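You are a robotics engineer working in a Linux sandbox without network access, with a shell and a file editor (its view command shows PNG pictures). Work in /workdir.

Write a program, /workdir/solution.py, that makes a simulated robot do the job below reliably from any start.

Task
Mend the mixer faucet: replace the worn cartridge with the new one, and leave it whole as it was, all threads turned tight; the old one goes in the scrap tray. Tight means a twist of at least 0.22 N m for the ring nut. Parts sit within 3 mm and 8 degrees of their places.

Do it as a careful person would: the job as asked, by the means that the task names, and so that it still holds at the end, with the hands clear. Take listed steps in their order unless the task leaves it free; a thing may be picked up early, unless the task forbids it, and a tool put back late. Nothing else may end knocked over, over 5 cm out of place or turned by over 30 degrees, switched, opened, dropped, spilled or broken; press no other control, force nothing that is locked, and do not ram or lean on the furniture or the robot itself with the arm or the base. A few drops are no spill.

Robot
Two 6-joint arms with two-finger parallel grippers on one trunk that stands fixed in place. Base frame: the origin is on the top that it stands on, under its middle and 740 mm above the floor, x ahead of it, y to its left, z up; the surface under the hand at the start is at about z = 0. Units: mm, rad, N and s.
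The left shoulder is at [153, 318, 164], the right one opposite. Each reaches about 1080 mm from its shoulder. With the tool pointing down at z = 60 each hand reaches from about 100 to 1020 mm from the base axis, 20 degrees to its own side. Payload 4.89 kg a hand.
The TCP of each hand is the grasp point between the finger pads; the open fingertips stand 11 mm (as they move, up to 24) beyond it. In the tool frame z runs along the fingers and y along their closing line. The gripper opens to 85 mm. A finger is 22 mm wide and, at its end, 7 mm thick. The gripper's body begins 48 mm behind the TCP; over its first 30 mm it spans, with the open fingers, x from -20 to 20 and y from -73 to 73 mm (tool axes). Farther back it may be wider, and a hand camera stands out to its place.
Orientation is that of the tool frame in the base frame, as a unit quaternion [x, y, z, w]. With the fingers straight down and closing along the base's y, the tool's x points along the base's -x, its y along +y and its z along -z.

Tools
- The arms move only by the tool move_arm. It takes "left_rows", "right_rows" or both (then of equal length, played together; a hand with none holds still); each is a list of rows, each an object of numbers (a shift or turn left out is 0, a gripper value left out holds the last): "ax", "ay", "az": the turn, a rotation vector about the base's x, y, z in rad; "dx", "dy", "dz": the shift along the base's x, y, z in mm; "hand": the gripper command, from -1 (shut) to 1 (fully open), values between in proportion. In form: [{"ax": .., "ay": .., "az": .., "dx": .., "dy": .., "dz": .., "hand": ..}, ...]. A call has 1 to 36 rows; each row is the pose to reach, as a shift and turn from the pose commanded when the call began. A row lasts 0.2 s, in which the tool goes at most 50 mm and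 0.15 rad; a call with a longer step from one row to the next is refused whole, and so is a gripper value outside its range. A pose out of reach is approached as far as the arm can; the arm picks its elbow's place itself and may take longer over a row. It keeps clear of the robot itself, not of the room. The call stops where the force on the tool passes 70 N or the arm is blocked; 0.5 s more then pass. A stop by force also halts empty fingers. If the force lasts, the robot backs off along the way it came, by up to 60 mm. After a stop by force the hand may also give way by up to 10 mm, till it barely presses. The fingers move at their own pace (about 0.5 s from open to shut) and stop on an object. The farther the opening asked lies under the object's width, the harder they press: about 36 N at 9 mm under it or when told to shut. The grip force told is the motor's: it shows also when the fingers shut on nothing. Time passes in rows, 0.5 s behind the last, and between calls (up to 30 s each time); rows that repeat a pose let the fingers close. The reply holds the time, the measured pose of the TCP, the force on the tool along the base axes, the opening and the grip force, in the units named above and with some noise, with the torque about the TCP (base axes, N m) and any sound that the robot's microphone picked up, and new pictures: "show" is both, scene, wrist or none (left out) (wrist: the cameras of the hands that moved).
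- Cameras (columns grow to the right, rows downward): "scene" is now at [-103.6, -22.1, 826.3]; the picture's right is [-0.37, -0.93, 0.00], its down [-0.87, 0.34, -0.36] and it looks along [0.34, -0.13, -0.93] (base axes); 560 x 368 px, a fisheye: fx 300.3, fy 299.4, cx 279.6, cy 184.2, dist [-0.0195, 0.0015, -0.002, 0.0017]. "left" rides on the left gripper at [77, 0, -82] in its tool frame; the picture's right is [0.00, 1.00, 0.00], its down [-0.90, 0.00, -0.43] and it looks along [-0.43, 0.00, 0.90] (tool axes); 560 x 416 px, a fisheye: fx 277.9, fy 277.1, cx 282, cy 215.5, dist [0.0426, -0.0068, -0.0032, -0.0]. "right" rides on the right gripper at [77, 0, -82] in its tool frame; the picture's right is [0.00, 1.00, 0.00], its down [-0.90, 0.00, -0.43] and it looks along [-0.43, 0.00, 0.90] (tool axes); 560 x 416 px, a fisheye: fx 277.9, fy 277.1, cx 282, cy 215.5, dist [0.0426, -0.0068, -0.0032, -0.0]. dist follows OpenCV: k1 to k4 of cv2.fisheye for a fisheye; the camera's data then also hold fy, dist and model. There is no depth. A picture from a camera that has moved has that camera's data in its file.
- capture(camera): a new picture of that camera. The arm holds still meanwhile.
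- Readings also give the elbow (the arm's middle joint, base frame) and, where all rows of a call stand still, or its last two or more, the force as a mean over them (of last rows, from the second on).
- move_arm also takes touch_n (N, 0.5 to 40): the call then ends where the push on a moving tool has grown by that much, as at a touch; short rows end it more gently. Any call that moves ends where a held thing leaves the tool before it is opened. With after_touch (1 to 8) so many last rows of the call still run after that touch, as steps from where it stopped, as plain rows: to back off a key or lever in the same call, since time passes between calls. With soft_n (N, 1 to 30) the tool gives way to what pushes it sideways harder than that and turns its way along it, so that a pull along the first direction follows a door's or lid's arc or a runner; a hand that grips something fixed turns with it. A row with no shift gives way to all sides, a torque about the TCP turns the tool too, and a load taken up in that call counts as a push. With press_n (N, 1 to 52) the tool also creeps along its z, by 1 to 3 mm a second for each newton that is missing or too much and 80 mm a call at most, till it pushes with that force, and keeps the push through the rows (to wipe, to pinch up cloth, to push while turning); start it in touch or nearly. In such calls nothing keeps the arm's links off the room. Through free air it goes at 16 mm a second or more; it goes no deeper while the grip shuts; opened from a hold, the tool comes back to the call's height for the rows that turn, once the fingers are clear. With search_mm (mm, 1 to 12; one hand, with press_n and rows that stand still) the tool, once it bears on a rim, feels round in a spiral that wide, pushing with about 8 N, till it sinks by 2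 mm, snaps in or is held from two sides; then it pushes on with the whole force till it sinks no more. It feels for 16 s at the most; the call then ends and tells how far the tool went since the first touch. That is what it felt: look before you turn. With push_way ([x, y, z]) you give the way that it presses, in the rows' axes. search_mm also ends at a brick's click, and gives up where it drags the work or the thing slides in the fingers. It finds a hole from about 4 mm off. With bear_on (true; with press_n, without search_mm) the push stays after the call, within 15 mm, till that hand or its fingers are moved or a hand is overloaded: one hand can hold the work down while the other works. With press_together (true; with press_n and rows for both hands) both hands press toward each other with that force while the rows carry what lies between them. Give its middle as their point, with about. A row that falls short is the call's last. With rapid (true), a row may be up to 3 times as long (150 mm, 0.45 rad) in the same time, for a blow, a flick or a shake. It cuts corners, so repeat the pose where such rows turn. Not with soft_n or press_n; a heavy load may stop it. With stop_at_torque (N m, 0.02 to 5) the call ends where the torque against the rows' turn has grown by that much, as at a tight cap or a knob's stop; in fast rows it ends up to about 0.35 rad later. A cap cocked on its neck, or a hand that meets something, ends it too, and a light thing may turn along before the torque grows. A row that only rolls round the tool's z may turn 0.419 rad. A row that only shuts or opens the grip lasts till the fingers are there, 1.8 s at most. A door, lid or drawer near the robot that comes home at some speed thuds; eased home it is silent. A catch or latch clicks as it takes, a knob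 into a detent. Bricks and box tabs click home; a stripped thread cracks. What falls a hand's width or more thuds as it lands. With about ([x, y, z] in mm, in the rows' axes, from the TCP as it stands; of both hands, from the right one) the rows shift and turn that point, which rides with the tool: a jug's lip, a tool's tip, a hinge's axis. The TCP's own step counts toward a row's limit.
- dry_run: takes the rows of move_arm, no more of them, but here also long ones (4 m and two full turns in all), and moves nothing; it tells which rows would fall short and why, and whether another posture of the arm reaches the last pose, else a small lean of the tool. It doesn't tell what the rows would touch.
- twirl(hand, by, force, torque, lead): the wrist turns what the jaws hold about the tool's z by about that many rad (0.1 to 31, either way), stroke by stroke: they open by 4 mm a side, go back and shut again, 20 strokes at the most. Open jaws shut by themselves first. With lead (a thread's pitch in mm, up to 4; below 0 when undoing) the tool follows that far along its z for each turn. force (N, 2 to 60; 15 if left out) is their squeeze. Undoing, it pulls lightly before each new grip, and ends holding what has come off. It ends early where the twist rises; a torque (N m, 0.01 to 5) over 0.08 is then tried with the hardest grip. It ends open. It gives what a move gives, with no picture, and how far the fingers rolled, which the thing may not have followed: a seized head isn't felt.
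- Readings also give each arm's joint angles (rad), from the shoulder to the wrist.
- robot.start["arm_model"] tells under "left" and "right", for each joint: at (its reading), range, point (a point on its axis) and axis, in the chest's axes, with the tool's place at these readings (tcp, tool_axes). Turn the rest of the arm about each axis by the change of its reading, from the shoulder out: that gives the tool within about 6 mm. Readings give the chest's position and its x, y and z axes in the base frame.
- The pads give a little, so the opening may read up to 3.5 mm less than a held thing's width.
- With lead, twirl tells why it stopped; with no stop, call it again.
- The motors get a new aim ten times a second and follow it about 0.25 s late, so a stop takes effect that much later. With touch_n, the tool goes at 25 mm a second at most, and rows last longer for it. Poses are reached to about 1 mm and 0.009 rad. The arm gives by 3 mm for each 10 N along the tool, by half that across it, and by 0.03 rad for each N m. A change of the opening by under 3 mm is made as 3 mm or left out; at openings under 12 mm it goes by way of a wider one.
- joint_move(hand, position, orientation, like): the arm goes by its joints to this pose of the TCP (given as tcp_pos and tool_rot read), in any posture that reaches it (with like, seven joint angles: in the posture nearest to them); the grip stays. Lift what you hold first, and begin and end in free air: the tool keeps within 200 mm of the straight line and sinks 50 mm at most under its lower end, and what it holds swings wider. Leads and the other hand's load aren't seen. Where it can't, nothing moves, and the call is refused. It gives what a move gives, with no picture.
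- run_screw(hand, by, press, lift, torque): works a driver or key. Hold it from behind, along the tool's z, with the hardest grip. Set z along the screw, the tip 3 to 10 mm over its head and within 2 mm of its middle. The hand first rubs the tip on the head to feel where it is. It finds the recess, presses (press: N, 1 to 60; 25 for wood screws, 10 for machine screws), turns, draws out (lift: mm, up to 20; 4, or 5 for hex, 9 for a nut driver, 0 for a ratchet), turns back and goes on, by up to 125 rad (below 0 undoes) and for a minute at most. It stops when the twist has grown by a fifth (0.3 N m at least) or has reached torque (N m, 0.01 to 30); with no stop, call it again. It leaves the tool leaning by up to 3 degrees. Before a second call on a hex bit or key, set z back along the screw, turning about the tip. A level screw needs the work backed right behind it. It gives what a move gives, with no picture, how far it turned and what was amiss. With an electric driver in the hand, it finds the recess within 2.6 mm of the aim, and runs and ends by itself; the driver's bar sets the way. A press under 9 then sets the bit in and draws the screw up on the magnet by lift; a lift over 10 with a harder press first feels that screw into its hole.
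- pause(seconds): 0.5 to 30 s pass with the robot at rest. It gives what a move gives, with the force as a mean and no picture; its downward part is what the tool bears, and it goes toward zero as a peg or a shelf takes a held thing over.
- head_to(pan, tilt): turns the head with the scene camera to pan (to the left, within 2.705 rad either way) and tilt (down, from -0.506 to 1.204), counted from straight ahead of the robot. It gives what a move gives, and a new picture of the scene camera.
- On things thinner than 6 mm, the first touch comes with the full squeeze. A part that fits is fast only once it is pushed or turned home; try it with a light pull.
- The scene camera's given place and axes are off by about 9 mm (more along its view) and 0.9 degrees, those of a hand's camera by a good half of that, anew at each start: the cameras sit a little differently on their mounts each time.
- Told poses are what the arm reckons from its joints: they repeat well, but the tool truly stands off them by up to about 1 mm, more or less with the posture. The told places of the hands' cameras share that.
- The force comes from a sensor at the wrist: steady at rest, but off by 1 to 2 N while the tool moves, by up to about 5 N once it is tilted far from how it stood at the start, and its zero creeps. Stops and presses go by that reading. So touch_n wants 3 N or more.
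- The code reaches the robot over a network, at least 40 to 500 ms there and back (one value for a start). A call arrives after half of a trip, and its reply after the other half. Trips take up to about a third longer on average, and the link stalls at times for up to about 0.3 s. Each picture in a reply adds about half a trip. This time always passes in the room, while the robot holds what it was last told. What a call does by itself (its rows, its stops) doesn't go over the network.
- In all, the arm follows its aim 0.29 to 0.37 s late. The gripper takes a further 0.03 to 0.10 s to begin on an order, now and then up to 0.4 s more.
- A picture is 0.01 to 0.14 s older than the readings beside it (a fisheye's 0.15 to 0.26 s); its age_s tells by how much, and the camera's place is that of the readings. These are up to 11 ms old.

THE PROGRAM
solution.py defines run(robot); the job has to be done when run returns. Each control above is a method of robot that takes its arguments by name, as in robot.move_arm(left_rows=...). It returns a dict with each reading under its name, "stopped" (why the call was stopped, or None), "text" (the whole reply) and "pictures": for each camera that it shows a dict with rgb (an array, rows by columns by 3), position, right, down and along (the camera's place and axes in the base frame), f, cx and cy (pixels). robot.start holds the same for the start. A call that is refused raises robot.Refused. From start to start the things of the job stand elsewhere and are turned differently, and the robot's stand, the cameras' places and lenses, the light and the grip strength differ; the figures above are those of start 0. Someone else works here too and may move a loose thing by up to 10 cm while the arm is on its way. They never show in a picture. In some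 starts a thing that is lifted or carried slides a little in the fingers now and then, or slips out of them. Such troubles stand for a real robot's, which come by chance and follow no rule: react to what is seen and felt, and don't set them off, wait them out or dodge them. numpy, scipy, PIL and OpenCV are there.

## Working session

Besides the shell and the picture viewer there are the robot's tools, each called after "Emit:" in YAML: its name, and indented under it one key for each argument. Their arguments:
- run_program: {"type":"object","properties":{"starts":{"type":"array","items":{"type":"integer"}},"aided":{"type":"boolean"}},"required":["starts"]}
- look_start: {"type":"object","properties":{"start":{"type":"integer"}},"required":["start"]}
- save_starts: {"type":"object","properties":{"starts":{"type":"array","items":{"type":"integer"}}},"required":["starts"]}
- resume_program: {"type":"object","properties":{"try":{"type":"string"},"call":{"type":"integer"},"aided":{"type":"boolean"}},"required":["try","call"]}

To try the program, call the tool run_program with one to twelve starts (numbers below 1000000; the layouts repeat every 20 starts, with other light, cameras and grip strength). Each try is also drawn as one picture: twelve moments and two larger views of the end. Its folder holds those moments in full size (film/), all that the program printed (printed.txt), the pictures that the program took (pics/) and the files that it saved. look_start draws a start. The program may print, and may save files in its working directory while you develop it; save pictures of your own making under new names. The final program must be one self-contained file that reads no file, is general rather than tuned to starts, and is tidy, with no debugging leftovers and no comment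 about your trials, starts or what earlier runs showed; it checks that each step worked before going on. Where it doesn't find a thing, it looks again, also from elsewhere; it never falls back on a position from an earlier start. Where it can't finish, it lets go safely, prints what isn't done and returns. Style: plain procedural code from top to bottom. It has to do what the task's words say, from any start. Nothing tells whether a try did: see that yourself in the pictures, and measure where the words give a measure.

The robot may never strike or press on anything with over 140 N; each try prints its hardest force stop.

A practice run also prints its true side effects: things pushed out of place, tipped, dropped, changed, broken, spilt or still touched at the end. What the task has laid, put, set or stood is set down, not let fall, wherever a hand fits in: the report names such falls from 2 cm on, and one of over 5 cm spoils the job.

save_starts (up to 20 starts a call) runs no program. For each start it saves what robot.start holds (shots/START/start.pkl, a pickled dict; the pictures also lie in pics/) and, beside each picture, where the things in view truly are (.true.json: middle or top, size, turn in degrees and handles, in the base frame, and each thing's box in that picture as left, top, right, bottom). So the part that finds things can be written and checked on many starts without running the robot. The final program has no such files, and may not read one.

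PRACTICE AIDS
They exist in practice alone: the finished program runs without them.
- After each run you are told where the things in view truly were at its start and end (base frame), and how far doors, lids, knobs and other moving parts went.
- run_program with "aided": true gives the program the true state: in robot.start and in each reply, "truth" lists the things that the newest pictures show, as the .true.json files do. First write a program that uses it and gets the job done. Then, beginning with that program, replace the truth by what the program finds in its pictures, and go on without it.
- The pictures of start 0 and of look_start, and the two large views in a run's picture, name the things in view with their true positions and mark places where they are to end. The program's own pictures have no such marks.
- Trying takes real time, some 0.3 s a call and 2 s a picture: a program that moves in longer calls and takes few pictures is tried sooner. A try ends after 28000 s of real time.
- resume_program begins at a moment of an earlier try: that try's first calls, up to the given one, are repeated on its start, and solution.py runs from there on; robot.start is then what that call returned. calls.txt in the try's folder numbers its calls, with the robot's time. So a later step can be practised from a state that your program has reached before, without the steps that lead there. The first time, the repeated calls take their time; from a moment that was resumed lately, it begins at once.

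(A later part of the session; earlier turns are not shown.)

```bash
cd /workdir && ls && wc -l src/*.py && cat build.sh && cat src/const.py src/base.py
```

```text
__pycache__
build.sh
e1.py
e10.py
e11.py
e12.py
e2.py
e3.py
e4.py
e5.py
e6.py
e7.py
e8.py
e9.py
ed.py
lg.py
lib.py
mk.sh
mont.py
old
pics
recal.py
runs
shots
shots.py
solution.py
src
start0
t1.py
t10.py
t11.py
t12.py
t13.py
t14.py
t15.py
t16.py
t17.py
t18.py
t19.py
t2.py
t20.py
t21.py
t22.py
t23.py
t24.py
t25.py
t26.py
t27.py
t28.py
t29.py
t3.py
t4.py
t5.py
t6.py
t7.py
t8.py
t9.py
tmp
viz.py
  260 src/base.py
  113 src/const.py
   57 src/dev.py
  119 src/look.py
  505 src/main.py
   99 src/room.py
  124 src/shape.py
  203 src/vis.py
   26 src/x_drop.py
 1506 total
#!/bin/sh
# build.sh [dev files...]: concatenates the sources into solution.py
cd /workdir
cat src/const.py src/base.py src/vis.py src/shape.py src/room.py src/look.py src/main.py "$@" > solution.py
python3 -m py_compile solution.py && wc -l solution.py
"""Changes the cartridge of a mixer faucet. Lengths are in mm, angles in rad, forces in N, torques in N m.

The right hand does the work; the left one only helps to turn a fallen lever over.
A pose of the right hand is x, y, z, yaw and tilt, where the tilt is about the line along which the fingers close.
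"""
import math
from collections import namedtuple
from functools import lru_cache

import cv2
import numpy as np
from scipy import ndimage
from scipy.optimize import least_squares
from scipy.spatial import cKDTree
from scipy.spatial.transform import Rotation

# The robot.
DOWN = Rotation.from_quat([0.0, 1.0, 0.0, 0.0])
ARM_GIVE = np.array([0.15, 0.15, 0.3])
SHOULDER_Z = 164.0
UPPER_ARM = 425.0
FOREARM = 392.0
ELBOW_RADIUS = 65.0
WRIST_RADIUS = 58.0
WRIST_LENGTH = 100.0
WRIST_OFFSET = 127.0
HAND_LENGTH = 242.0
WRIST_RANGE = 2.9
STROKE = 5.2
FINGERTIP_ROW = 255
LONGEST_SLIDE = 22.0
CAMERA_PLACE = (77, 0, -82)

# The hand's bulk as balls in the tool frame (x, y, z, radius); a finger's y and z count from its pad and its tip.
FINGER_BALLS = [(-7.5, 3.5, -3.5, 3.5), (0, 3.5, -3.5, 3.5), (7.5, 3.5, -3.5, 3.5), (-6.5, 4.5, -15, 4.5), (6.5, 4.5, -15, 4.5),
                (-5, 6, -28, 6), (5, 6, -28, 6), (0, 10, -42, 11), (0, 17, -58, 15)]
HAND_BALLS = [(0, -48, -66, 24), (0, 0, -68, 20), (0, 48, -66, 24), (0, 0, -100, 42), (0, 0, -170, 50), (77, 0, -90, 28)]

# Where the hands go. The table stands against a wall in front, and a hand's width from one on the right.
WALL_GAP = 95.0
WALL_MARGIN = 12.0
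LOWEST_CARRY_Z = 160.0
HOVER_Z = 200.0
CARRY_Z = 235.0
TALL = 270.0
LOOKOUT_Z = 420.0
LOOKOUTS = [(440, -200, 0), (260, -170, 0), (240, 130, 0), (480, 150, math.pi), (600, -100, 0), (300, -280, math.pi),
            (240, 170, math.pi)]
LEFT_PARKING = [(480, 600, 450), (300, 790, 450), (-20, 790, 450)]
LEFT_WAITING = (560, 300, 470)
HANDOVER = (540, -150, 450)
TIPPING_HEIGHT = 16.0
TIPPING_TILTS = (-math.pi / 6, math.pi / 3)

# The faucet in its own frame: the origin is on the table under its axis, the spout points along -x.
BOARD_SIZE = (120.0, 170.0)
BOARD_TOP = 18.0
SCREWS = np.array([[45.0, 70.0, 19.8], [45.0, -70.0, 19.8], [-45.0, -70.0, 19.8], [-45.0, 70.0, 19.8]])
SPOUT_BOX = ((-128, 0), (-16, 16), (56, 91))
FAUCET_TOP = 170.0
DOTS = np.array([[-0.8, 7.0, FAUCET_TOP], [-0.8, -7.0, FAUCET_TOP]])
THREAD_PITCH = 1.5
TIGHT_TORQUE = 0.42
TRAY_SIZE = (100.0, 140.0)
TRAY_FLOOR = 4.0
TRAY_RIM = 22.0

# A part's shape is an outline (radius, height) that is turned about its axis, and boxes (x from, x to, half width,
# z from, z to); each band and box has a material. The stances are the ways in which it can rest on the table.
Shape = namedtuple("Shape", "outline boxes materials stances")
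CARTRIDGE_OUTLINE = [(0, 0), (17.5, 0), (17.5, 3), (17.5, 8), (17.5, 37), (12, 37), (12, 53), (0, 53)]
CARTRIDGE_BOXES = [(-6, 6, 4.5, 53, 72), (-2.3, 2.3, 20, 30, 34)]
SHAPES = {
    "lever": Shape([(0, 0), (23, 0), (23, 24.7), (0, 24.7)], [(-98, -60, 9.8, 16, 23), (-60, -20, 11.2, 16, 23)],
                   ["chrome"] * 5, ["upright", "inverted", "left side", "right side"]),
    "dome": Shape([(25, 0), (27, 0), (27, 22), (16.5, 38), (14, 38), (25, 21), (25, 0)], [],
                  ["chrome"] * 6, ["upright", "inverted", "lying", "on its cone"]),
    "ring nut": Shape([(21, 0), (24, 0), (24, 16.4), (12.5, 16.4), (12.5, 13), (21, 13), (21, 0)], [],
                      ["brass"] * 6, ["upright", "inverted", "lying"]),
    "worn cartridge": Shape(CARTRIDGE_OUTLINE, CARTRIDGE_BOXES, ["beige"] * 7 + [None, "beige"], ["upright", "lying"]),
    "new cartridge": Shape(CARTRIDGE_OUTLINE, CARTRIDGE_BOXES, ["blue", "blue", None] + ["blue"] * 4 + ["brass", "blue"],
                           ["upright", "lying"]),
}
STANCES = {stance: Rotation.from_euler("xy", angles, degrees=True) for stance, angles in {
    "upright": (0, 0), "inverted": (180, 0), "lying": (0, -90), "on its cone": (0, -123),
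    "left side": (90, -8), "right side": (-90, -8)}.items()}

# How a part goes on the faucet: its foot's height when seated and when it first meets the faucet, the height over its
# foot at which it is held and its width there, the opening with which the fingertips bear on its top, the height
# over the seat above which it is caught on an edge, and the forces that guide it in and that push it home.
Fit = namedtuple("Fit", "seat entry hold width probe caught guide home")
FITS = {
    "lever": Fit(seat=145.3, entry=162, hold=12.5, width=45.5, probe=0, caught=7, guide=10, home=25),
    "dome": Fit(seat=105.0, entry=162, hold=12.5, width=53.6, probe=27, caught=14, guide=12, home=46),
    "ring nut": Fit(seat=112.6, entry=162, hold=12.0, width=47.4, probe=32, caught=12, guide=5, home=0),
    "worn cartridge": Fit(seat=90.0, entry=127, hold=49.0, width=23.9, probe=0, caught=15, guide=15, home=0),
    "new cartridge": Fit(seat=90.0, entry=127, hold=65.0, width=10.5, probe=0, caught=15, guide=15, home=25),
}

# A part at rest: x and y of its middle, the height of what it rests on, its yaw and its stance.
Thing = namedtuple("Thing", "name x y floor yaw stance")
# The hand on a thing: the hand's yaw and tilt, the point that it holds (from the floor under the thing's middle), the
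# width there, the opening on the way in, and whether this is the usual grip, which the later steps count on.
Grip = namedtuple("Grip", "thing yaw tilt point width gap usual")

# How well a part's outline must match the picture for it to be worth a closer look, taken as found, and beyond doubt.
MAYBE, LIKELY, SURE = 0.3, 0.4, 0.65
TRIES = 12
STATE = {}


class Mishap(Exception):
    """A step did not work."""


# ---------------------------------------------------------------- the hands' motions

def command(name, **arguments):
    try:
        reply = getattr(STATE["robot"], name)(**arguments)
    except STATE["robot"].Refused as refusal:
        raise Mishap("the robot refused a move (%s)" % refusal) from refusal
    if "right_tcp_pos" in reply:
        STATE["reply"] = reply
    return reply


def reading(name, hand="right"):
    return np.array(STATE["reply"][hand + "_" + name], float)


def orientation(yaw, tilt):
    return Rotation.from_euler("ZY", [yaw, tilt]) * DOWN


def near_angle(angle, reference, period=2 * math.pi):
    return angle + period * round((reference - angle) / period)


def here():
    """The measured pose of the right hand. The yaw counts whole turns of the wrist."""
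    axes = Rotation.from_quat(reading("tool_rot")).as_matrix()
    joints = reading("joint angles")
    yaw = near_angle(math.atan2(-axes[0, 1], axes[1, 1]), joints[0] - joints[6])
    tilt = math.atan2(-(axes[0, 2] * math.cos(yaw) + axes[1, 2] * math.sin(yaw)), -axes[2, 2])
    return np.array([*reading("tcp_pos"), yaw, tilt])


def at_height(pose, z):
    return np.array([pose[0], pose[1], z, pose[3], pose[4]])


def arm_base(hand):
    start = STATE["robot"].start
    return np.add(start["arm_model"][hand]["point"][0][:2], start["chest position"][:2])


def wrist_middle(place):
    """The yaw at which the wrist is in the middle of its range, with the hand over this place."""
    x, y = place[:2] - arm_base("right")
    return math.atan2(y, x) - math.asin(min(1.0, WRIST_OFFSET / math.hypot(x, y)))


def hand_yaws(place, yaw=0.0, period=math.pi / 12):
    """The yaws, a period apart, that the wrist allows over this place; the nearest to its present one first."""
    middle, present = wrist_middle(place), here()[3]
    yaws = near_angle(yaw, middle, period) + period * np.arange(-12, 13)
    allowed = (np.abs(yaws - middle) < min(WRIST_RANGE, 2.0 + period / 2)) | (yaws == yaws[12])
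    return sorted(yaws[allowed], key=lambda value: abs(value - present))


def row(shift=(0, 0, 0), turn=(0, 0, 0), opening=None):
    values = dict(zip(("dx", "dy", "dz", "ax", "ay", "az"), map(float, (*shift, *turn))))
    if opening is not None:
        values["hand"] = float(np.clip(opening / 42.5 - 1, -1, 1))
    return values


def steps_through(waypoints, step, turn_step):
    poses = [here()]
    for point in waypoints:
        first, change = poses[-1], np.subtract(point, poses[-1])
        count = math.ceil(max(np.linalg.norm(change[:3]) / step, np.linalg.norm(change[3:]) / turn_step) - 0.02)
        poses += [first + change * k / count for k in range(1, count + 1)]
    return poses[1:] + [np.array(waypoints[-1], float)]


def rows_through(poses, opening=None):
    origin, back = reading("tcp_pos"), Rotation.from_quat(reading("tool_rot")).inv()
    rows, last = [], np.zeros(3)
    for pose in poses:
        turn = (orientation(pose[3], pose[4]) * back).as_rotvec()
        other = turn * (1 - 2 * math.pi / max(np.linalg.norm(turn), 1e-9))
        last = turn if np.linalg.norm(turn - last) <= np.linalg.norm(other - last) else other
        rows.append(row(pose[:3] - origin, last, opening))
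    return rows


def move(*waypoints, opening=None, step=40.0, **options):
    """Goes through these poses in straight lines; False if the hand was stopped or fell short."""
    poses = steps_through(waypoints, step, 0.125)
    while poses:
        count = 36 if len(poses) <= 36 else 30
        reply = command("move_arm", right_rows=rows_through(poses[:count], opening), **options)
        if reply["stopped"] or "out of reach" in reply["text"]:
            return False
        poses = poses[count:]
    return True


def wrist_points(pose):
    """The middles of the wrist's three housings, from the hand to the forearm."""
    along = orientation(pose[3], pose[4]).apply([0, 0, 1])
    first = pose[:3] - HAND_LENGTH * along
    left = np.array([-math.sin(wrist_middle(first)), math.cos(wrist_middle(first)), 0])
    inward = np.cross(left, along)
    second = first + WRIST_LENGTH * inward / np.linalg.norm(inward)
    return np.array([first, second, second - WRIST_OFFSET * left])


def elbow_room(pose):
    """How far the forearm stays from the wall on the right: the elbow swings back when the hand is high and near."""
    first, _, last = wrist_points(pose)
    heading, base = wrist_middle(first), arm_base("right")
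    out, up = (last[:2] - base) @ (math.cos(heading), math.sin(heading)), last[2] - SHOULDER_Z
    span = math.hypot(out, up)
    bend = math.acos(min(1.0, (UPPER_ARM ** 2 + span ** 2 - FOREARM ** 2) / (2 * UPPER_ARM * span)))
    elbow_y = base[1] + UPPER_ARM * math.cos(math.atan2(up, out) + bend) * math.sin(heading)
    return min(elbow_y, last[1]) - ELBOW_RADIUS - STATE["walls"][1]


def wall_room(pose):
    balls = np.array(HAND_BALLS)
    hand = pose[0] + orientation(pose[3], pose[4]).apply(balls[:, :3])[:, 0] + balls[:, 3]
    return min(STATE["walls"][0] - max(*hand, *(wrist_points(pose)[:, 0] + WRIST_RADIUS)), elbow_room(pose))


def lifted(pose, z):
    """The pose at this height, or lower where the elbow would come too near the wall."""
    while z - 5 > max(pose[2], LOWEST_CARRY_Z) and elbow_room(at_height(pose, z)) < WALL_MARGIN + 5:
        z -= 5
    return at_height(pose, z)


def reachable(*waypoints):
    """Whether the arm can go through these poses, clear of the walls and of the places where it was blocked before."""
    poses = steps_through(waypoints, 30.0, 0.3)
    if min(map(wall_room, poses)) < min(WALL_MARGIN, wall_room(here()) - 3):
        return False
    for place in STATE["blocked"]:
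        if min(math.dist(pose[:3], place) for pose in poses) < min(40, math.dist(here()[:3], place) - 3):
            return False
    return "fall short" not in command("dry_run", right_rows=rows_through(steps_through(waypoints, 400.0, 1.0)))["text"]


def within_wrist_range(pose):
    middle = wrist_middle(pose)
    return np.array([*pose[:3], np.clip(pose[3], middle - WRIST_RANGE, middle + WRIST_RANGE), pose[4]])


def leg(start, goal):
    """Up, across and down, over anything tall; the hand turns in the middle part of the way."""
    room = cKDTree(STATE["tall"][:, :2]).query(np.linspace(start[:2], goal[:2], 21))[0]
    passes_tall = room.min() < np.clip(min(room[0], room[-1]) - 3, 8, 70) and math.dist(start[:2], goal[:2]) > 90
    level = TALL + 80 if passes_tall else CARRY_Z
    first, last = lifted(start, max(level, start[2])), lifted(goal, max(level, goal[2]))
    third = np.array([*(last[:3] - first[:3]) / 3, 0, 0])
    return [first, within_wrist_range(first + third), within_wrist_range(last - third), last, goal]


def route(goal):
    """A way that the arm can go, straight to the goal or by the first lookout; None if there is none."""
    start, goal = here(), np.array(goal, float)
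    arrival, departure = (within_wrist_range(np.array([*LOOKOUTS[0][:2], CARRY_Z, *pose[3:]])) for pose in (start, goal))
    for way in (leg(start, goal), leg(start, arrival)[:-1] + leg(departure, goal)):
        if reachable(*way):
            return way
    return None


def travel(goal, opening=None):
    way = route(goal)
    if way is None:
        raise Mishap("the arm does not reach there")
    if not move(*way, opening=opening):
        if "blocked" in STATE["reply"]["text"]:
            STATE["blocked"].append(here()[:3])
        raise Mishap("the hand was stopped on its way, or lost what it held")


def rise(z):
    """Goes straight up to this height, also where losing touch with a part ends the first call."""
    goal = lifted(here(), z)
    for _ in range(2):
        if here()[2] < goal[2] - 3:
            move(goal)


def descend(z, touch=6.0):
    """Goes straight down to this height; False if it met something on the way."""
    return move(at_height(here(), z), step=5.0, touch_n=touch)


def nudge(shift):
    command("move_arm", right_rows=[row(shift)] * 2)


def ease():
    """Lets the arm's aim follow the force on the hand, so that it no longer pushes."""
    force = reading("contact_force")
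    if np.linalg.norm(force) > 3:
        nudge(force * ARM_GIVE)


def press(force, **options):
    command("move_arm", right_rows=[row()] * 10, press_n=force, **options)


def push(force):
    """Bears down with this force by aiming as much lower as the arm gives."""
    for _ in range(4):
        missing = force - reading("contact_force")[2]
        if missing > 3:
            move(at_height(here(), here()[2] - missing * ARM_GIVE[2]), step=1.5)


def roll(angle, climb=0.0, step=0.15, **options):
    count = max(1, math.ceil(abs(angle) / step))
    rows = [row((0, 0, climb * k / count), (0, 0, angle * k / count)) for k in range(1, count + 1)]
    return not command("move_arm", right_rows=rows, **options)["stopped"]


def set_fingers(opening):
    command("move_arm", right_rows=[row(opening=opening)])


def spread(width):
    return min(width + 22, 80)


def holds(width, hand="right"):
    return abs(reading("opening", hand) - width) < 2.7


def squeeze(width):
    """Grips a thing of this width; False if the fingers find something else."""
    set_fingers(width - 10)
    ease()
    return holds(width)


def finger_reach(opening):
    """How far the fingertips stand beyond the TCP."""
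    return math.sqrt(57.15 ** 2 - (opening / 2 - 5.6) ** 2) - 32.7


def pose_around(point, yaw, tilt, width):
    """The hand's pose with the fingertips 10 mm beyond this point."""
    return np.array([*(point - orientation(yaw, tilt).apply([0, 0, finger_reach(width) - 10])), yaw, tilt])


def move_left(place, rotation=DOWN, opening=None):
    shift = place - reading("tcp_pos", "left")
    turn = (rotation * Rotation.from_quat(reading("tool_rot", "left")).inv()).as_rotvec()
    count = math.ceil(max(np.linalg.norm(shift) / 45, np.linalg.norm(turn) / 0.135, 1))
    rows = [row(shift * k / count, turn * k / count, opening) for k in (*range(1, count + 1), count)]
    if command("move_arm", left_rows=rows)["stopped"]:
        raise Mishap("the left hand was stopped, or lost what it held")


def park_left_hand():
    for place in [(*reading("tcp_pos", "left")[:2], LEFT_PARKING[0][2]), *LEFT_PARKING]:
        move_left(place)
```

```bash
cd /workdir && cat src/main.py
```

```text
# ---------------------------------------------------------------- loose parts

def held_point(grip):
    thing = grip.thing
    return turned(grip.point, thing.yaw) + [thing.x, thing.y, thing.floor]


def hand_pose(grip):
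    return pose_around(held_point(grip) + [0, 0, 10 * abs(grip.tilt)], grip.yaw, grip.tilt, grip.width)


def carried(grip, place, floor, yaw):
    """The same grip with the part at another place and the hand at another yaw."""
    thing = grip.thing._replace(x=place[0], y=place[1], floor=floor, yaw=grip.thing.yaw + yaw - grip.yaw)
    return grip._replace(thing=thing, yaw=yaw)


def usual_grip(thing, yaw):
    """The hand points down and closes across the part's axis; it takes a fallen part deep in its fingers."""
    name, on_side = thing.name, thing.stance in ("left side", "right side")
    if thing.stance == "upright":
        point, width = np.array([0, 0, FITS[name].hold]), FITS[name].width
    else:
        point = in_room(thing._replace(x=0, y=0, floor=0, yaw=0), [0, 0, height_of(name) / 2 if on_side else TIPPING_HEIGHT])
        point[2], width = max(12.5, point[2] - 10), height_of(name) if on_side else diameter_of(name)
    return Grip(thing, yaw, 0, point, width, spread(width), True)


def pinches(thing, yaw):
    """(point, width) wherever the pads at this yaw would close on the widest place between them."""
    x, y, z = in_room(thing._replace(x=0, y=0, floor=0, yaw=thing.yaw - yaw), surface(thing.name)).T
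    for along in range(-54, 55, 6):
        for tip in (4, 11, 20, 30, 42, 55):
            between = y[(np.abs(x - along) < 12) & (z > tip - 1)]
            on_pads = y[(np.abs(x - along) < 5) & (z > tip + 5) & (z < tip + 28)]
            if len(on_pads) and max(np.ptp(between) - 1, 6) < np.ptp(on_pads) < 74:
                yield turned([along, (on_pads.min() + on_pads.max()) / 2, tip + 10], yaw - thing.yaw), np.ptp(on_pads)


def best_grip(grips, costs=0.0):
    thing, poses = grips[0].thing, np.array([hand_pose(grip) for grip in grips])
    columns = all_columns(thing.name)
    columns = columns[(columns[:, 3] > thing.floor) & (cKDTree(poses[:, :2]).query(columns[:, :2])[0] < 170)]
    best = best_pose(poses, [min(clearance(pose, grip.gap, columns), 10) for pose, grip in zip(poses, grips)], costs)
    if best is None:
        raise Mishap("the hand has no room at the " + thing.name)
    return grips[best]


def choose_grip(thing):
    """The usual grip where it has room and has not failed before; else the deepest and straightest that will do."""
    place, square = (thing.x, thing.y), thing.name == "new cartridge" and thing.stance == "upright"
    period = math.pi / 8 if is_round(thing) else math.pi / 2
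    grips = [usual_grip(thing, yaw) for yaw in hand_yaws(place, thing.yaw, period if is_round(thing) or square else math.pi)]
    costs = [0.0] * len(grips)
    for yaw in hand_yaws(place, thing.yaw, period):
        for point, width in pinches(thing, yaw):
            for tilt in (0, 0.35, -0.35, 0.7, -0.7):
                for gap, cost in ((spread(width), 6), (width + 10, 9)):
                    grips.append(Grip(thing, yaw, tilt, point, width, gap, False))
                    costs.append(cost + 10 * abs(tilt) + 0.1 * np.linalg.norm(point - grips[0].point))
    for k, grip in enumerate(grips):
        costs[k] += sum(22 * (math.dist(held_point(grip)[:2], held_point(other)[:2]) < 15) * (0.5 + 0.5 * (grip.tilt == other.tilt))
                        for other in STATE["failed"] if abs(math.sin(grip.yaw - other.yaw)) < 0.5)
    return best_grip(grips, costs)


def centre_in_fingers(grip):
    """Grips once more at right angles, where there is room, so that the part stands on the hand's axis."""
    turn = math.copysign(math.pi / 2, wrist_middle(here()) - grip.yaw)
    poses = [hand_pose(grip._replace(yaw=grip.yaw + share * turn)) for share in np.linspace(0.2, 1, 5)]
    columns = all_columns(grip.thing.name)
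    if min(clearance(pose, grip.gap, columns) for pose in poses) < 8 or not reachable(*poses):
        return grip
    poses[-1][:2] = here()[:2]
    set_fingers(grip.gap)
    if not (move(poses[-1]) and squeeze(grip.width)):
        raise Mishap("the fingers missed the " + grip.thing.name)
    return grip._replace(yaw=grip.yaw + turn)


def close_on(grip):
    """Slides the open fingers round the part and shuts them; gives the grip as it turned out."""
    pose, back = hand_pose(grip), np.array([*orientation(grip.yaw, grip.tilt).apply([0, 0, -1]), 0, 0])
    travel(lifted(pose + 80 * back, HOVER_Z), opening=grip.gap)
    arrived = move(pose + 80 * back, pose, step=5.0, touch_n=6)
    short = (here() - pose) @ back
    if short < 25:
        if not arrived:
            nudge(1.5 * back[:3])
        if squeeze(grip.width) and short < 4 and grip.usual:
            return grip
        width = float(reading("opening"))
        if abs(width - grip.width) < 6 and squeeze(width):
            return grip._replace(point=grip.point + [0, 0, short], width=width, usual=False)
        set_fingers(grip.gap)
    move(pose + max(80, short + 10) * back, step=20.0)
    raise Mishap("the fingers missed the " + grip.thing.name)


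def way_out(grip):
    """The level shift that takes a part out from under anything that stands over it."""
    thing, pose = grip.thing, here() + (0, 0, 12, 0, 0)
    columns, own = all_columns(thing.name), part_columns(thing)[:, :2]
    if cKDTree(columns[columns[:, 3] > 50, :2]).query(own)[0].min() > 15:
        return np.zeros(5)
    tree = cKDTree(columns[columns[:, 3] > thing.floor + 12, :2])
    shifts = [np.array([35 * math.cos(angle), 35 * math.sin(angle), 0, 0, 0]) for angle in np.arange(12) * math.pi / 6]
    return max(shifts, key=lambda shift: sum(min(tree.query(own + share * shift[:2])[0].min(),
                                                 clearance(pose + share * shift, grip.width, columns) + 5) for share in (0.5, 1)))


def pick_up(name):
    locate(name)
    STATE["failed"].append(choose_grip(STATE["loose"][name]))
    note("grip", name, STATE["failed"][-1][1:])
    grip = close_on(STATE["failed"][-1])
    if grip.usual and grip.thing.stance == "upright" and name in ("new cartridge", "ring nut", "dome"):
        grip = centre_in_fingers(grip)
        if name == "new cartridge":
            across_flats = reading("opening") < grip.width
            grip = grip._replace(thing=grip.thing._replace(yaw=grip.yaw + (0 if across_flats else math.pi / 2)))
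    del STATE["loose"][name]
    STATE["grip"] = grip
    pose, back = here(), np.array([*orientation(grip.yaw, grip.tilt).apply([0, 0, -1]), 0, 0])
    aside = pose + way_out(grip)
    if not (move(pose + 12 * back, aside + 12 * back, aside + 80 * back, step=10.0, touch_n=15) and holds(grip.width)):
        raise Mishap("the %s caught on something or slipped out of the fingers" % name)
    if grip.usual:
        STATE["failed"].clear()
    return grip


def let_go():
    STATE["grip"] = None
    ease()
    set_fingers(spread(reading("opening")))


def touch_down(z):
    """Lowers the held part till it rests, at about this height of the hand; tells how much higher the hand is."""
    descend(z - 20, touch=4)
    if here()[2] > z + 3:
        descend(z - 20, touch=4)
    note("touch down", here()[2] - z)
    return here()[2] - z


def set_down(grip):
    """Carries the held part to the place that this grip names and stands it there.

    If it rests much too high, something lies there; if it did so at the last place too, it hangs lower in the fingers.
    """
    pose, thing = hand_pose(grip), grip.thing
    travel(at_height(pose, pose[2] + 60))
    if not holds(grip.width):
        raise Mishap("the %s slipped out of the fingers" % thing.name)
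    before, STATE["rested at"] = STATE["rested at"], touch_down(pose[2])
    if STATE["rested at"] > LONGEST_SLIDE and abs(STATE["rested at"] - before) > 4:
        STATE["taken"].append(part_columns(thing))
        raise Mishap("something is in the way of the " + thing.name)
    STATE["loose"][thing.name] = thing


def leave(name):
    """Lets go of a part that has been set down and looks how it rests."""
    let_go()
    rise(HOVER_Z)
    locate(name)


def put_away():
    """Sets the held part down as it is: the worn cartridge in the tray, any other on the table."""
    grip = STATE["grip"]
    name = grip.thing.name
    if name == "worn cartridge":
        locate_tray()
        places = turned([(0, shift, 0) for shift in (0, 25, -25)], STATE["tray"][2])[:, :2] + STATE["tray"][:2]
    else:
        places = free_spots(grip.thing)[:60:15]
    along_spout = STATE["faucet"][2] + grip.yaw - grip.thing.yaw
    ranked = [(rank, carried(grip, place, floor_at(place), yaw)) for rank, place in enumerate(places)
              for yaw in hand_yaws(place, along_spout, 2 * math.pi if name == "lever" else math.pi / 8)]
    set_down(best_grip([option for _, option in ranked], [rank for rank, _ in ranked]))
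    leave(name)


def swing(point, yaw, width, tilt):
    """Tilts the hand about a point between its fingers."""
    return move(*(pose_around(point, yaw, angle, width) for angle in np.linspace(here()[4], tilt, 7)))


def tipping_site(grip):
    """This grip at a free place where the hand and the wrist have room to lean far over."""
    def has_room(pose):
        wrist = np.insert(wrist_points(pose), 3, WRIST_RADIUS, axis=1)
        return wall_room(pose) > WALL_MARGIN and clearance(pose, spread(grip.width), columns, wrist) > 15

    columns = all_columns(grip.thing.name)
    for place in free_spots(grip.thing)[::5]:
        for yaw in wrist_middle(place) + np.array([0, 1, -1, 2, -2]) * math.pi / 4:
            poses = [pose_around([*place, TIPPING_HEIGHT], yaw, tilt, grip.width) for tilt in np.linspace(*TIPPING_TILTS, 4)]
            way = all(map(has_room, poses[::-1])) and route(poses[0])
            if way and reachable(*way, *poses):
                return carried(grip, place, 0.0, yaw)
    raise Mishap("there is no room to stand the %s up" % grip.thing.name)


def stand_up():
    """Stands a fallen round part on its foot, a quarter turn at a time, each by tilting the hand that holds it."""
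    grip = tipping_site(STATE["grip"])
    set_down(grip)
    thing, yaw, width = grip.thing, grip.yaw, grip.width
    top_toward_camera = thing.stance == "inverted" or math.cos(yaw - thing.yaw) > 0
    first, last = TIPPING_TILTS if top_toward_camera else TIPPING_TILTS[::-1]
    x, y, _ = held_point(grip)
    heights = [TIPPING_HEIGHT] * (thing.stance == "inverted") + [width / 2, TIPPING_HEIGHT]
    for height, next_height in zip(heights, heights[1:]):
        STATE["grip"] = None
        ease()
        set_fingers(width + 10)
        swing([x, y, height + 5], yaw, width, first)
        if not (descend(pose_around([x, y, height], yaw, first, width)[2]) and squeeze(width)):
            raise Mishap("the fingers missed the " + thing.name)
        if not swing([x, y, 45], yaw, width, last):
            raise Mishap("the %s slipped out of the fingers" % thing.name)
        touch_down(pose_around([x, y, next_height], yaw, last, width)[2])
    leave(thing.name)


def turn_lever_over():
    """The left hand takes the fallen lever by its handle and rolls it upright; the right one takes it back."""
    grip = STATE["grip"]
    heading = math.atan2(*(HANDOVER[:2] - arm_base("left"))[::-1])
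    grip = carried(grip, HANDOVER, HANDOVER[2], hand_yaws(HANDOVER, heading + grip.yaw - grip.thing.yaw, 2 * math.pi)[0])
    travel(hand_pose(grip))
    handle = in_room(grip.thing, [-78, 0, 19.5])
    level = Rotation.from_euler("z", heading)
    side = 1 if grip.thing.stance == "right side" else -1
    jaws = Rotation.from_euler("x", side * math.pi / 2) * orientation(0, -math.pi / 2)
    fallen, camera_down, upright = level * STANCES[grip.thing.stance] * jaws, orientation(heading, -math.pi / 2), level * jaws
    back = np.array([0, 0, finger_reach(7) - 10])
    try:
        for place in (*LEFT_PARKING[::-1], LEFT_WAITING):
            move_left(place, opening=50)
        move_left(handle - camera_down.apply(back + [0, 0, 70]), camera_down)
        move_left(handle - fallen.apply(back + [0, 0, 70]), fallen)
        move_left(handle - fallen.apply(back), fallen)
        command("move_arm", left_rows=[row(opening=0)])
        note("left holds", reading("opening", "left"))
        if not holds(7, "left"):
            raise Mishap("the left hand missed the lever")
        STATE["grip"] = None
        set_fingers(80)
        rise(here()[2] + 65)
        for rotation in (camera_down, upright):
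            move_left(handle - rotation.apply(back), rotation)
        x, y, floor = handle - level.apply([-78, 0, 19.5])
        grip = usual_grip(Thing("lever", x, y, floor, heading, "upright"), grip.yaw)
        move(at_height(hand_pose(grip), here()[2]))
        if not (descend(hand_pose(grip)[2]) and squeeze(grip.width)):
            raise Mishap("the right hand missed the lever")
        STATE["grip"] = grip
    finally:
        command("move_arm", left_rows=[row(opening=50)])
        rotation = Rotation.from_quat(reading("tool_rot", "left"))
        move_left(reading("tcp_pos", "left") - rotation.apply([0, 0, 70]), rotation)
        move_left(reading("tcp_pos", "left"), camera_down)
        move_left(LEFT_WAITING)
        park_left_hand()


def fetch(name):
    """Takes a loose part in the grip that suits the faucet; a fallen or hemmed-in part is first stood in the open."""
    for _ in range(5):
        grip = pick_up(name)
        if not grip.usual:
            put_away()
        elif grip.thing.stance == "upright":
            return grip
        elif name == "lever":
            turn_lever_over()
            put_away()
        else:
            stand_up()
    raise Mishap("the %s would not stand" % name)


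# ---------------------------------------------------------------- parts on the faucet

def seated_grip(name, turn=0.0, period=math.pi, above=0.0):
    """The grip on a part that sits on the faucet, or so much above its seat; the hand is turned against the part."""
    x, y, heading = STATE["faucet"]
    yaw = hand_yaws((x, y), heading + turn, period)[0]
    return usual_grip(Thing(name, x, y, FITS[name].seat + above, yaw - turn, "upright"), yaw)


def feel_top(name, force=0.0):
    """Bears on the part's top with the fingertips and tells how much higher it is than when seated."""
    fit = FITS[name]
    pose = at_height(hand_pose(seated_grip(name)), fit.seat + height_of(name) + finger_reach(fit.probe))
    rise(CARRY_Z)
    travel(at_height(pose, CARRY_Z - 10), opening=fit.probe)
    descend(pose[2] - 8, touch=4)
    if here()[2] > pose[2] - 6:
        push(max(force, 6))
    above = here()[2] - pose[2]
    note("top", name, above)
    ease()
    rise(CARRY_Z)
    return above


def take_hold(grip):
    """Grips a part on the faucet from above; False if it is not there."""
    pose = hand_pose(grip)
    travel(at_height(pose, CARRY_Z - 20), opening=grip.gap)
    return descend(pose[2]) and squeeze(grip.width)


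def take_hold_across(name):
    """Grips a cartridge that has toppled and lies across the faucet's mouth; None if there is none."""
    x, y, _ = STATE["faucet"]
    for yaw in hand_yaws((x, y), period=math.pi / 4)[:4]:
        grip = usual_grip(Thing(name, x, y, FITS[name].entry, yaw, "lying"), yaw)
        grip = grip._replace(point=grip.point * (0, 0, 1), gap=85)
        free_hand()
        if take_hold(grip):
            return grip
    return None


def regrip_nut(yaw):
    """Opens, turns the hand to this yaw and grips the ring nut again."""
    width = FITS["ring nut"].width
    set_fingers(width + 14)
    roll(yaw - here()[3], step=0.4)
    move([*STATE["faucet"][:2], *here()[2:4], 0])
    if not squeeze(width):
        raise Mishap("the fingers missed the ring nut")


def feel_axis():
    """The jaws draw the hand onto the tight ring nut, which tells the faucet's axis along their line."""
    for turn in (math.pi / 2, 0):
        regrip_nut(wrist_middle(here()) - STROKE / 2 + turn)
        line = np.array([-math.sin(here()[3]), math.cos(here()[3])])
        STATE["faucet"][:2] += line * np.clip(line @ (here()[:2] - STATE["faucet"][:2]), -3, 3)
        note("axis", STATE["faucet"])


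def unscrew():
    """Turns the ring nut stroke by stroke till a light pull lifts it."""
    for _ in range(8):
        regrip_nut(wrist_middle(here()) - STROKE / 2)
        roll(STROKE, THREAD_PITCH * STROKE / (2 * math.pi), step=0.25)
        height = here()[2]
        nudge((0, 0, 3.5))
        if here()[2] > height + 1.5:
            return
        nudge((0, 0, -3.5))
    raise Mishap("the ring nut does not come free")


def screw_tight():
    """Turns the ring nut down till the twist rises, then on in small steps till it is tight."""
    move(at_height(here(), hand_pose(seated_grip("ring nut", above=4.5))[2]))
    for _ in range(8):
        regrip_nut(wrist_middle(here()) + STROKE / 2)
        if not roll(-STROKE, press_n=4, stop_at_torque=0.12):
            for _ in range(16):
                roll(-0.02)
                if reading("torque")[2] > TIGHT_TORQUE:
                    note("tight", reading("torque")[2])
                    return let_go()
        ease()
    raise Mishap("the ring nut does not get tight")


def lower_on(grip):
    """Puts the held part on the faucet and lets go of it there."""
    name = grip.thing.name
    fit, period = FITS[name], {"lever": 2 * math.pi, "new cartridge": math.pi}.get(name, math.pi / 12)
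    pose = hand_pose(seated_grip(name, grip.yaw - grip.thing.yaw, period))
    travel(at_height(pose, pose[2] + fit.entry - fit.seat + LONGEST_SLIDE))
    if not holds(grip.width):
        raise Mishap("the %s slipped out of the fingers" % name)
    descend(pose[2] - 2, touch=4)
    note("touch", name, here()[2] - pose[2])
    if here()[2] > pose[2] + fit.caught:
        press(max(fit.guide, 8), search_mm=4)
        note("search", name, here()[2] - pose[2])
    press(fit.guide, soft_n=2)
    note("press", name, here()[2] - pose[2])
    if here()[2] > pose[2] + fit.caught + 3 or not holds(grip.width):
        raise Mishap("the %s does not go on" % name)
    let_go()


# ---------------------------------------------------------------- the steps of the job

def take_off(name):
    """Takes a part off the faucet and puts it away; one that is no longer there is looked for."""
    if name in STATE["loose"]:
        return locate(name)
    untouched = name in STATE["untouched"]
    STATE["untouched"].discard(name)
    above = 0.0 if untouched else feel_top(name)
    grip = seated_grip(name, period=2 * math.pi if name == "lever" else math.pi, above=max(above, 0.0))
    if above < -6:
        grip = None
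    elif not take_hold(grip):
        grip = take_hold_across(name) if "cartridge" in name else None
    if grip is None:
        free_hand()
        return locate(name)
    if name == "ring nut":
        if untouched:
            feel_axis()
        unscrew()
    STATE["grip"] = grip = grip._replace(yaw=here()[3] if name == "ring nut" else grip.yaw)
    if not (move(at_height(here(), here()[2] + 25), step=3.0) and move(at_height(here(), CARRY_Z), step=20.0)
            and holds(grip.width)):
        raise Mishap("the %s slipped out of the fingers" % name)
    put_away()


def remove(name):
    """Takes a part off and sees to it that the worn cartridge, and no other part, is in the tray."""
    def misplaced():
        in_tray = [floor_at(column) == TRAY_FLOOR for column in part_columns(STATE["loose"][name])]
        return not all(in_tray) if name == "worn cartridge" else any(in_tray)

    if name in STATE["loose"]:
        locate_tray()
    take_off(name)
    if misplaced():
        pick_up(name)
        put_away()
    if misplaced():
        raise Mishap("the %s is not where it belongs" % name)


def put_on(name):
    """Fits a loose part, makes it fast and feels whether it sits at its height."""
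    if name not in STATE["loose"]:
        take_off(name)
    lower_on(fetch(name))
    if name == "ring nut":
        screw_tight()
    if not -3 < feel_top(name, FITS[name].home) < 2:
        raise Mishap("the %s is not seated" % name)


def free_hand():
    """Sets down what the hand still holds, and lifts it clear."""
    grip = STATE["grip"]
    if grip and holds(grip.width):
        ease()
        put_away()
    elif reading("grasp_force") > 5:
        let_go()
    STATE["grip"] = None
    rise(CARRY_Z)


def attempt(step, *arguments):
    """Does a step, and after a mishap again from the state that it left."""
    for tries in range(1, TRIES + 1):
        try:
            if tries > 1:
                free_hand()
            return step(*arguments)
        except Mishap as mishap:
            note("MISHAP", mishap)
            if tries == TRIES:
                raise
            print("Trying again:", mishap)


def run(robot):
    STATE.update(robot=robot, reply=robot.start, mount=np.zeros(6), walls=(math.inf, -math.inf), loose={}, grip=None,
                 taken=[], failed=[], blocked=[], untouched={"lever", "dome", "ring nut", "worn cartridge"})
    STATE.update({"tall": robot_columns(), "first views": {}, "rested at": 0.0})
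    steps = [("move the left hand aside", park_left_hand), ("find the faucet", survey),
             ("find the new cartridge", locate, "new cartridge")]
    steps += [("remove the " + name, remove, name) for name in ("lever", "dome", "ring nut", "worn cartridge")]
    steps += [("fit the " + name, put_on, name) for name in ("new cartridge", "ring nut", "dome", "lever")]
    steps += [("check the tray", remove, "worn cartridge")]
    try:
        while steps:
            attempt(*steps[0][1:])
            note("DONE", steps[0][0])
            steps.pop(0)
        print("The faucet is mended.")
    except Mishap as mishap:
        print("Stopped, as %s. Not done: %s." % (mishap, ", ".join(step[0] for step in steps)))
    try:
        attempt(free_hand)
    except Mishap:
        descend(20, touch=4)
        let_go()
    rise(TALL + 80)
```

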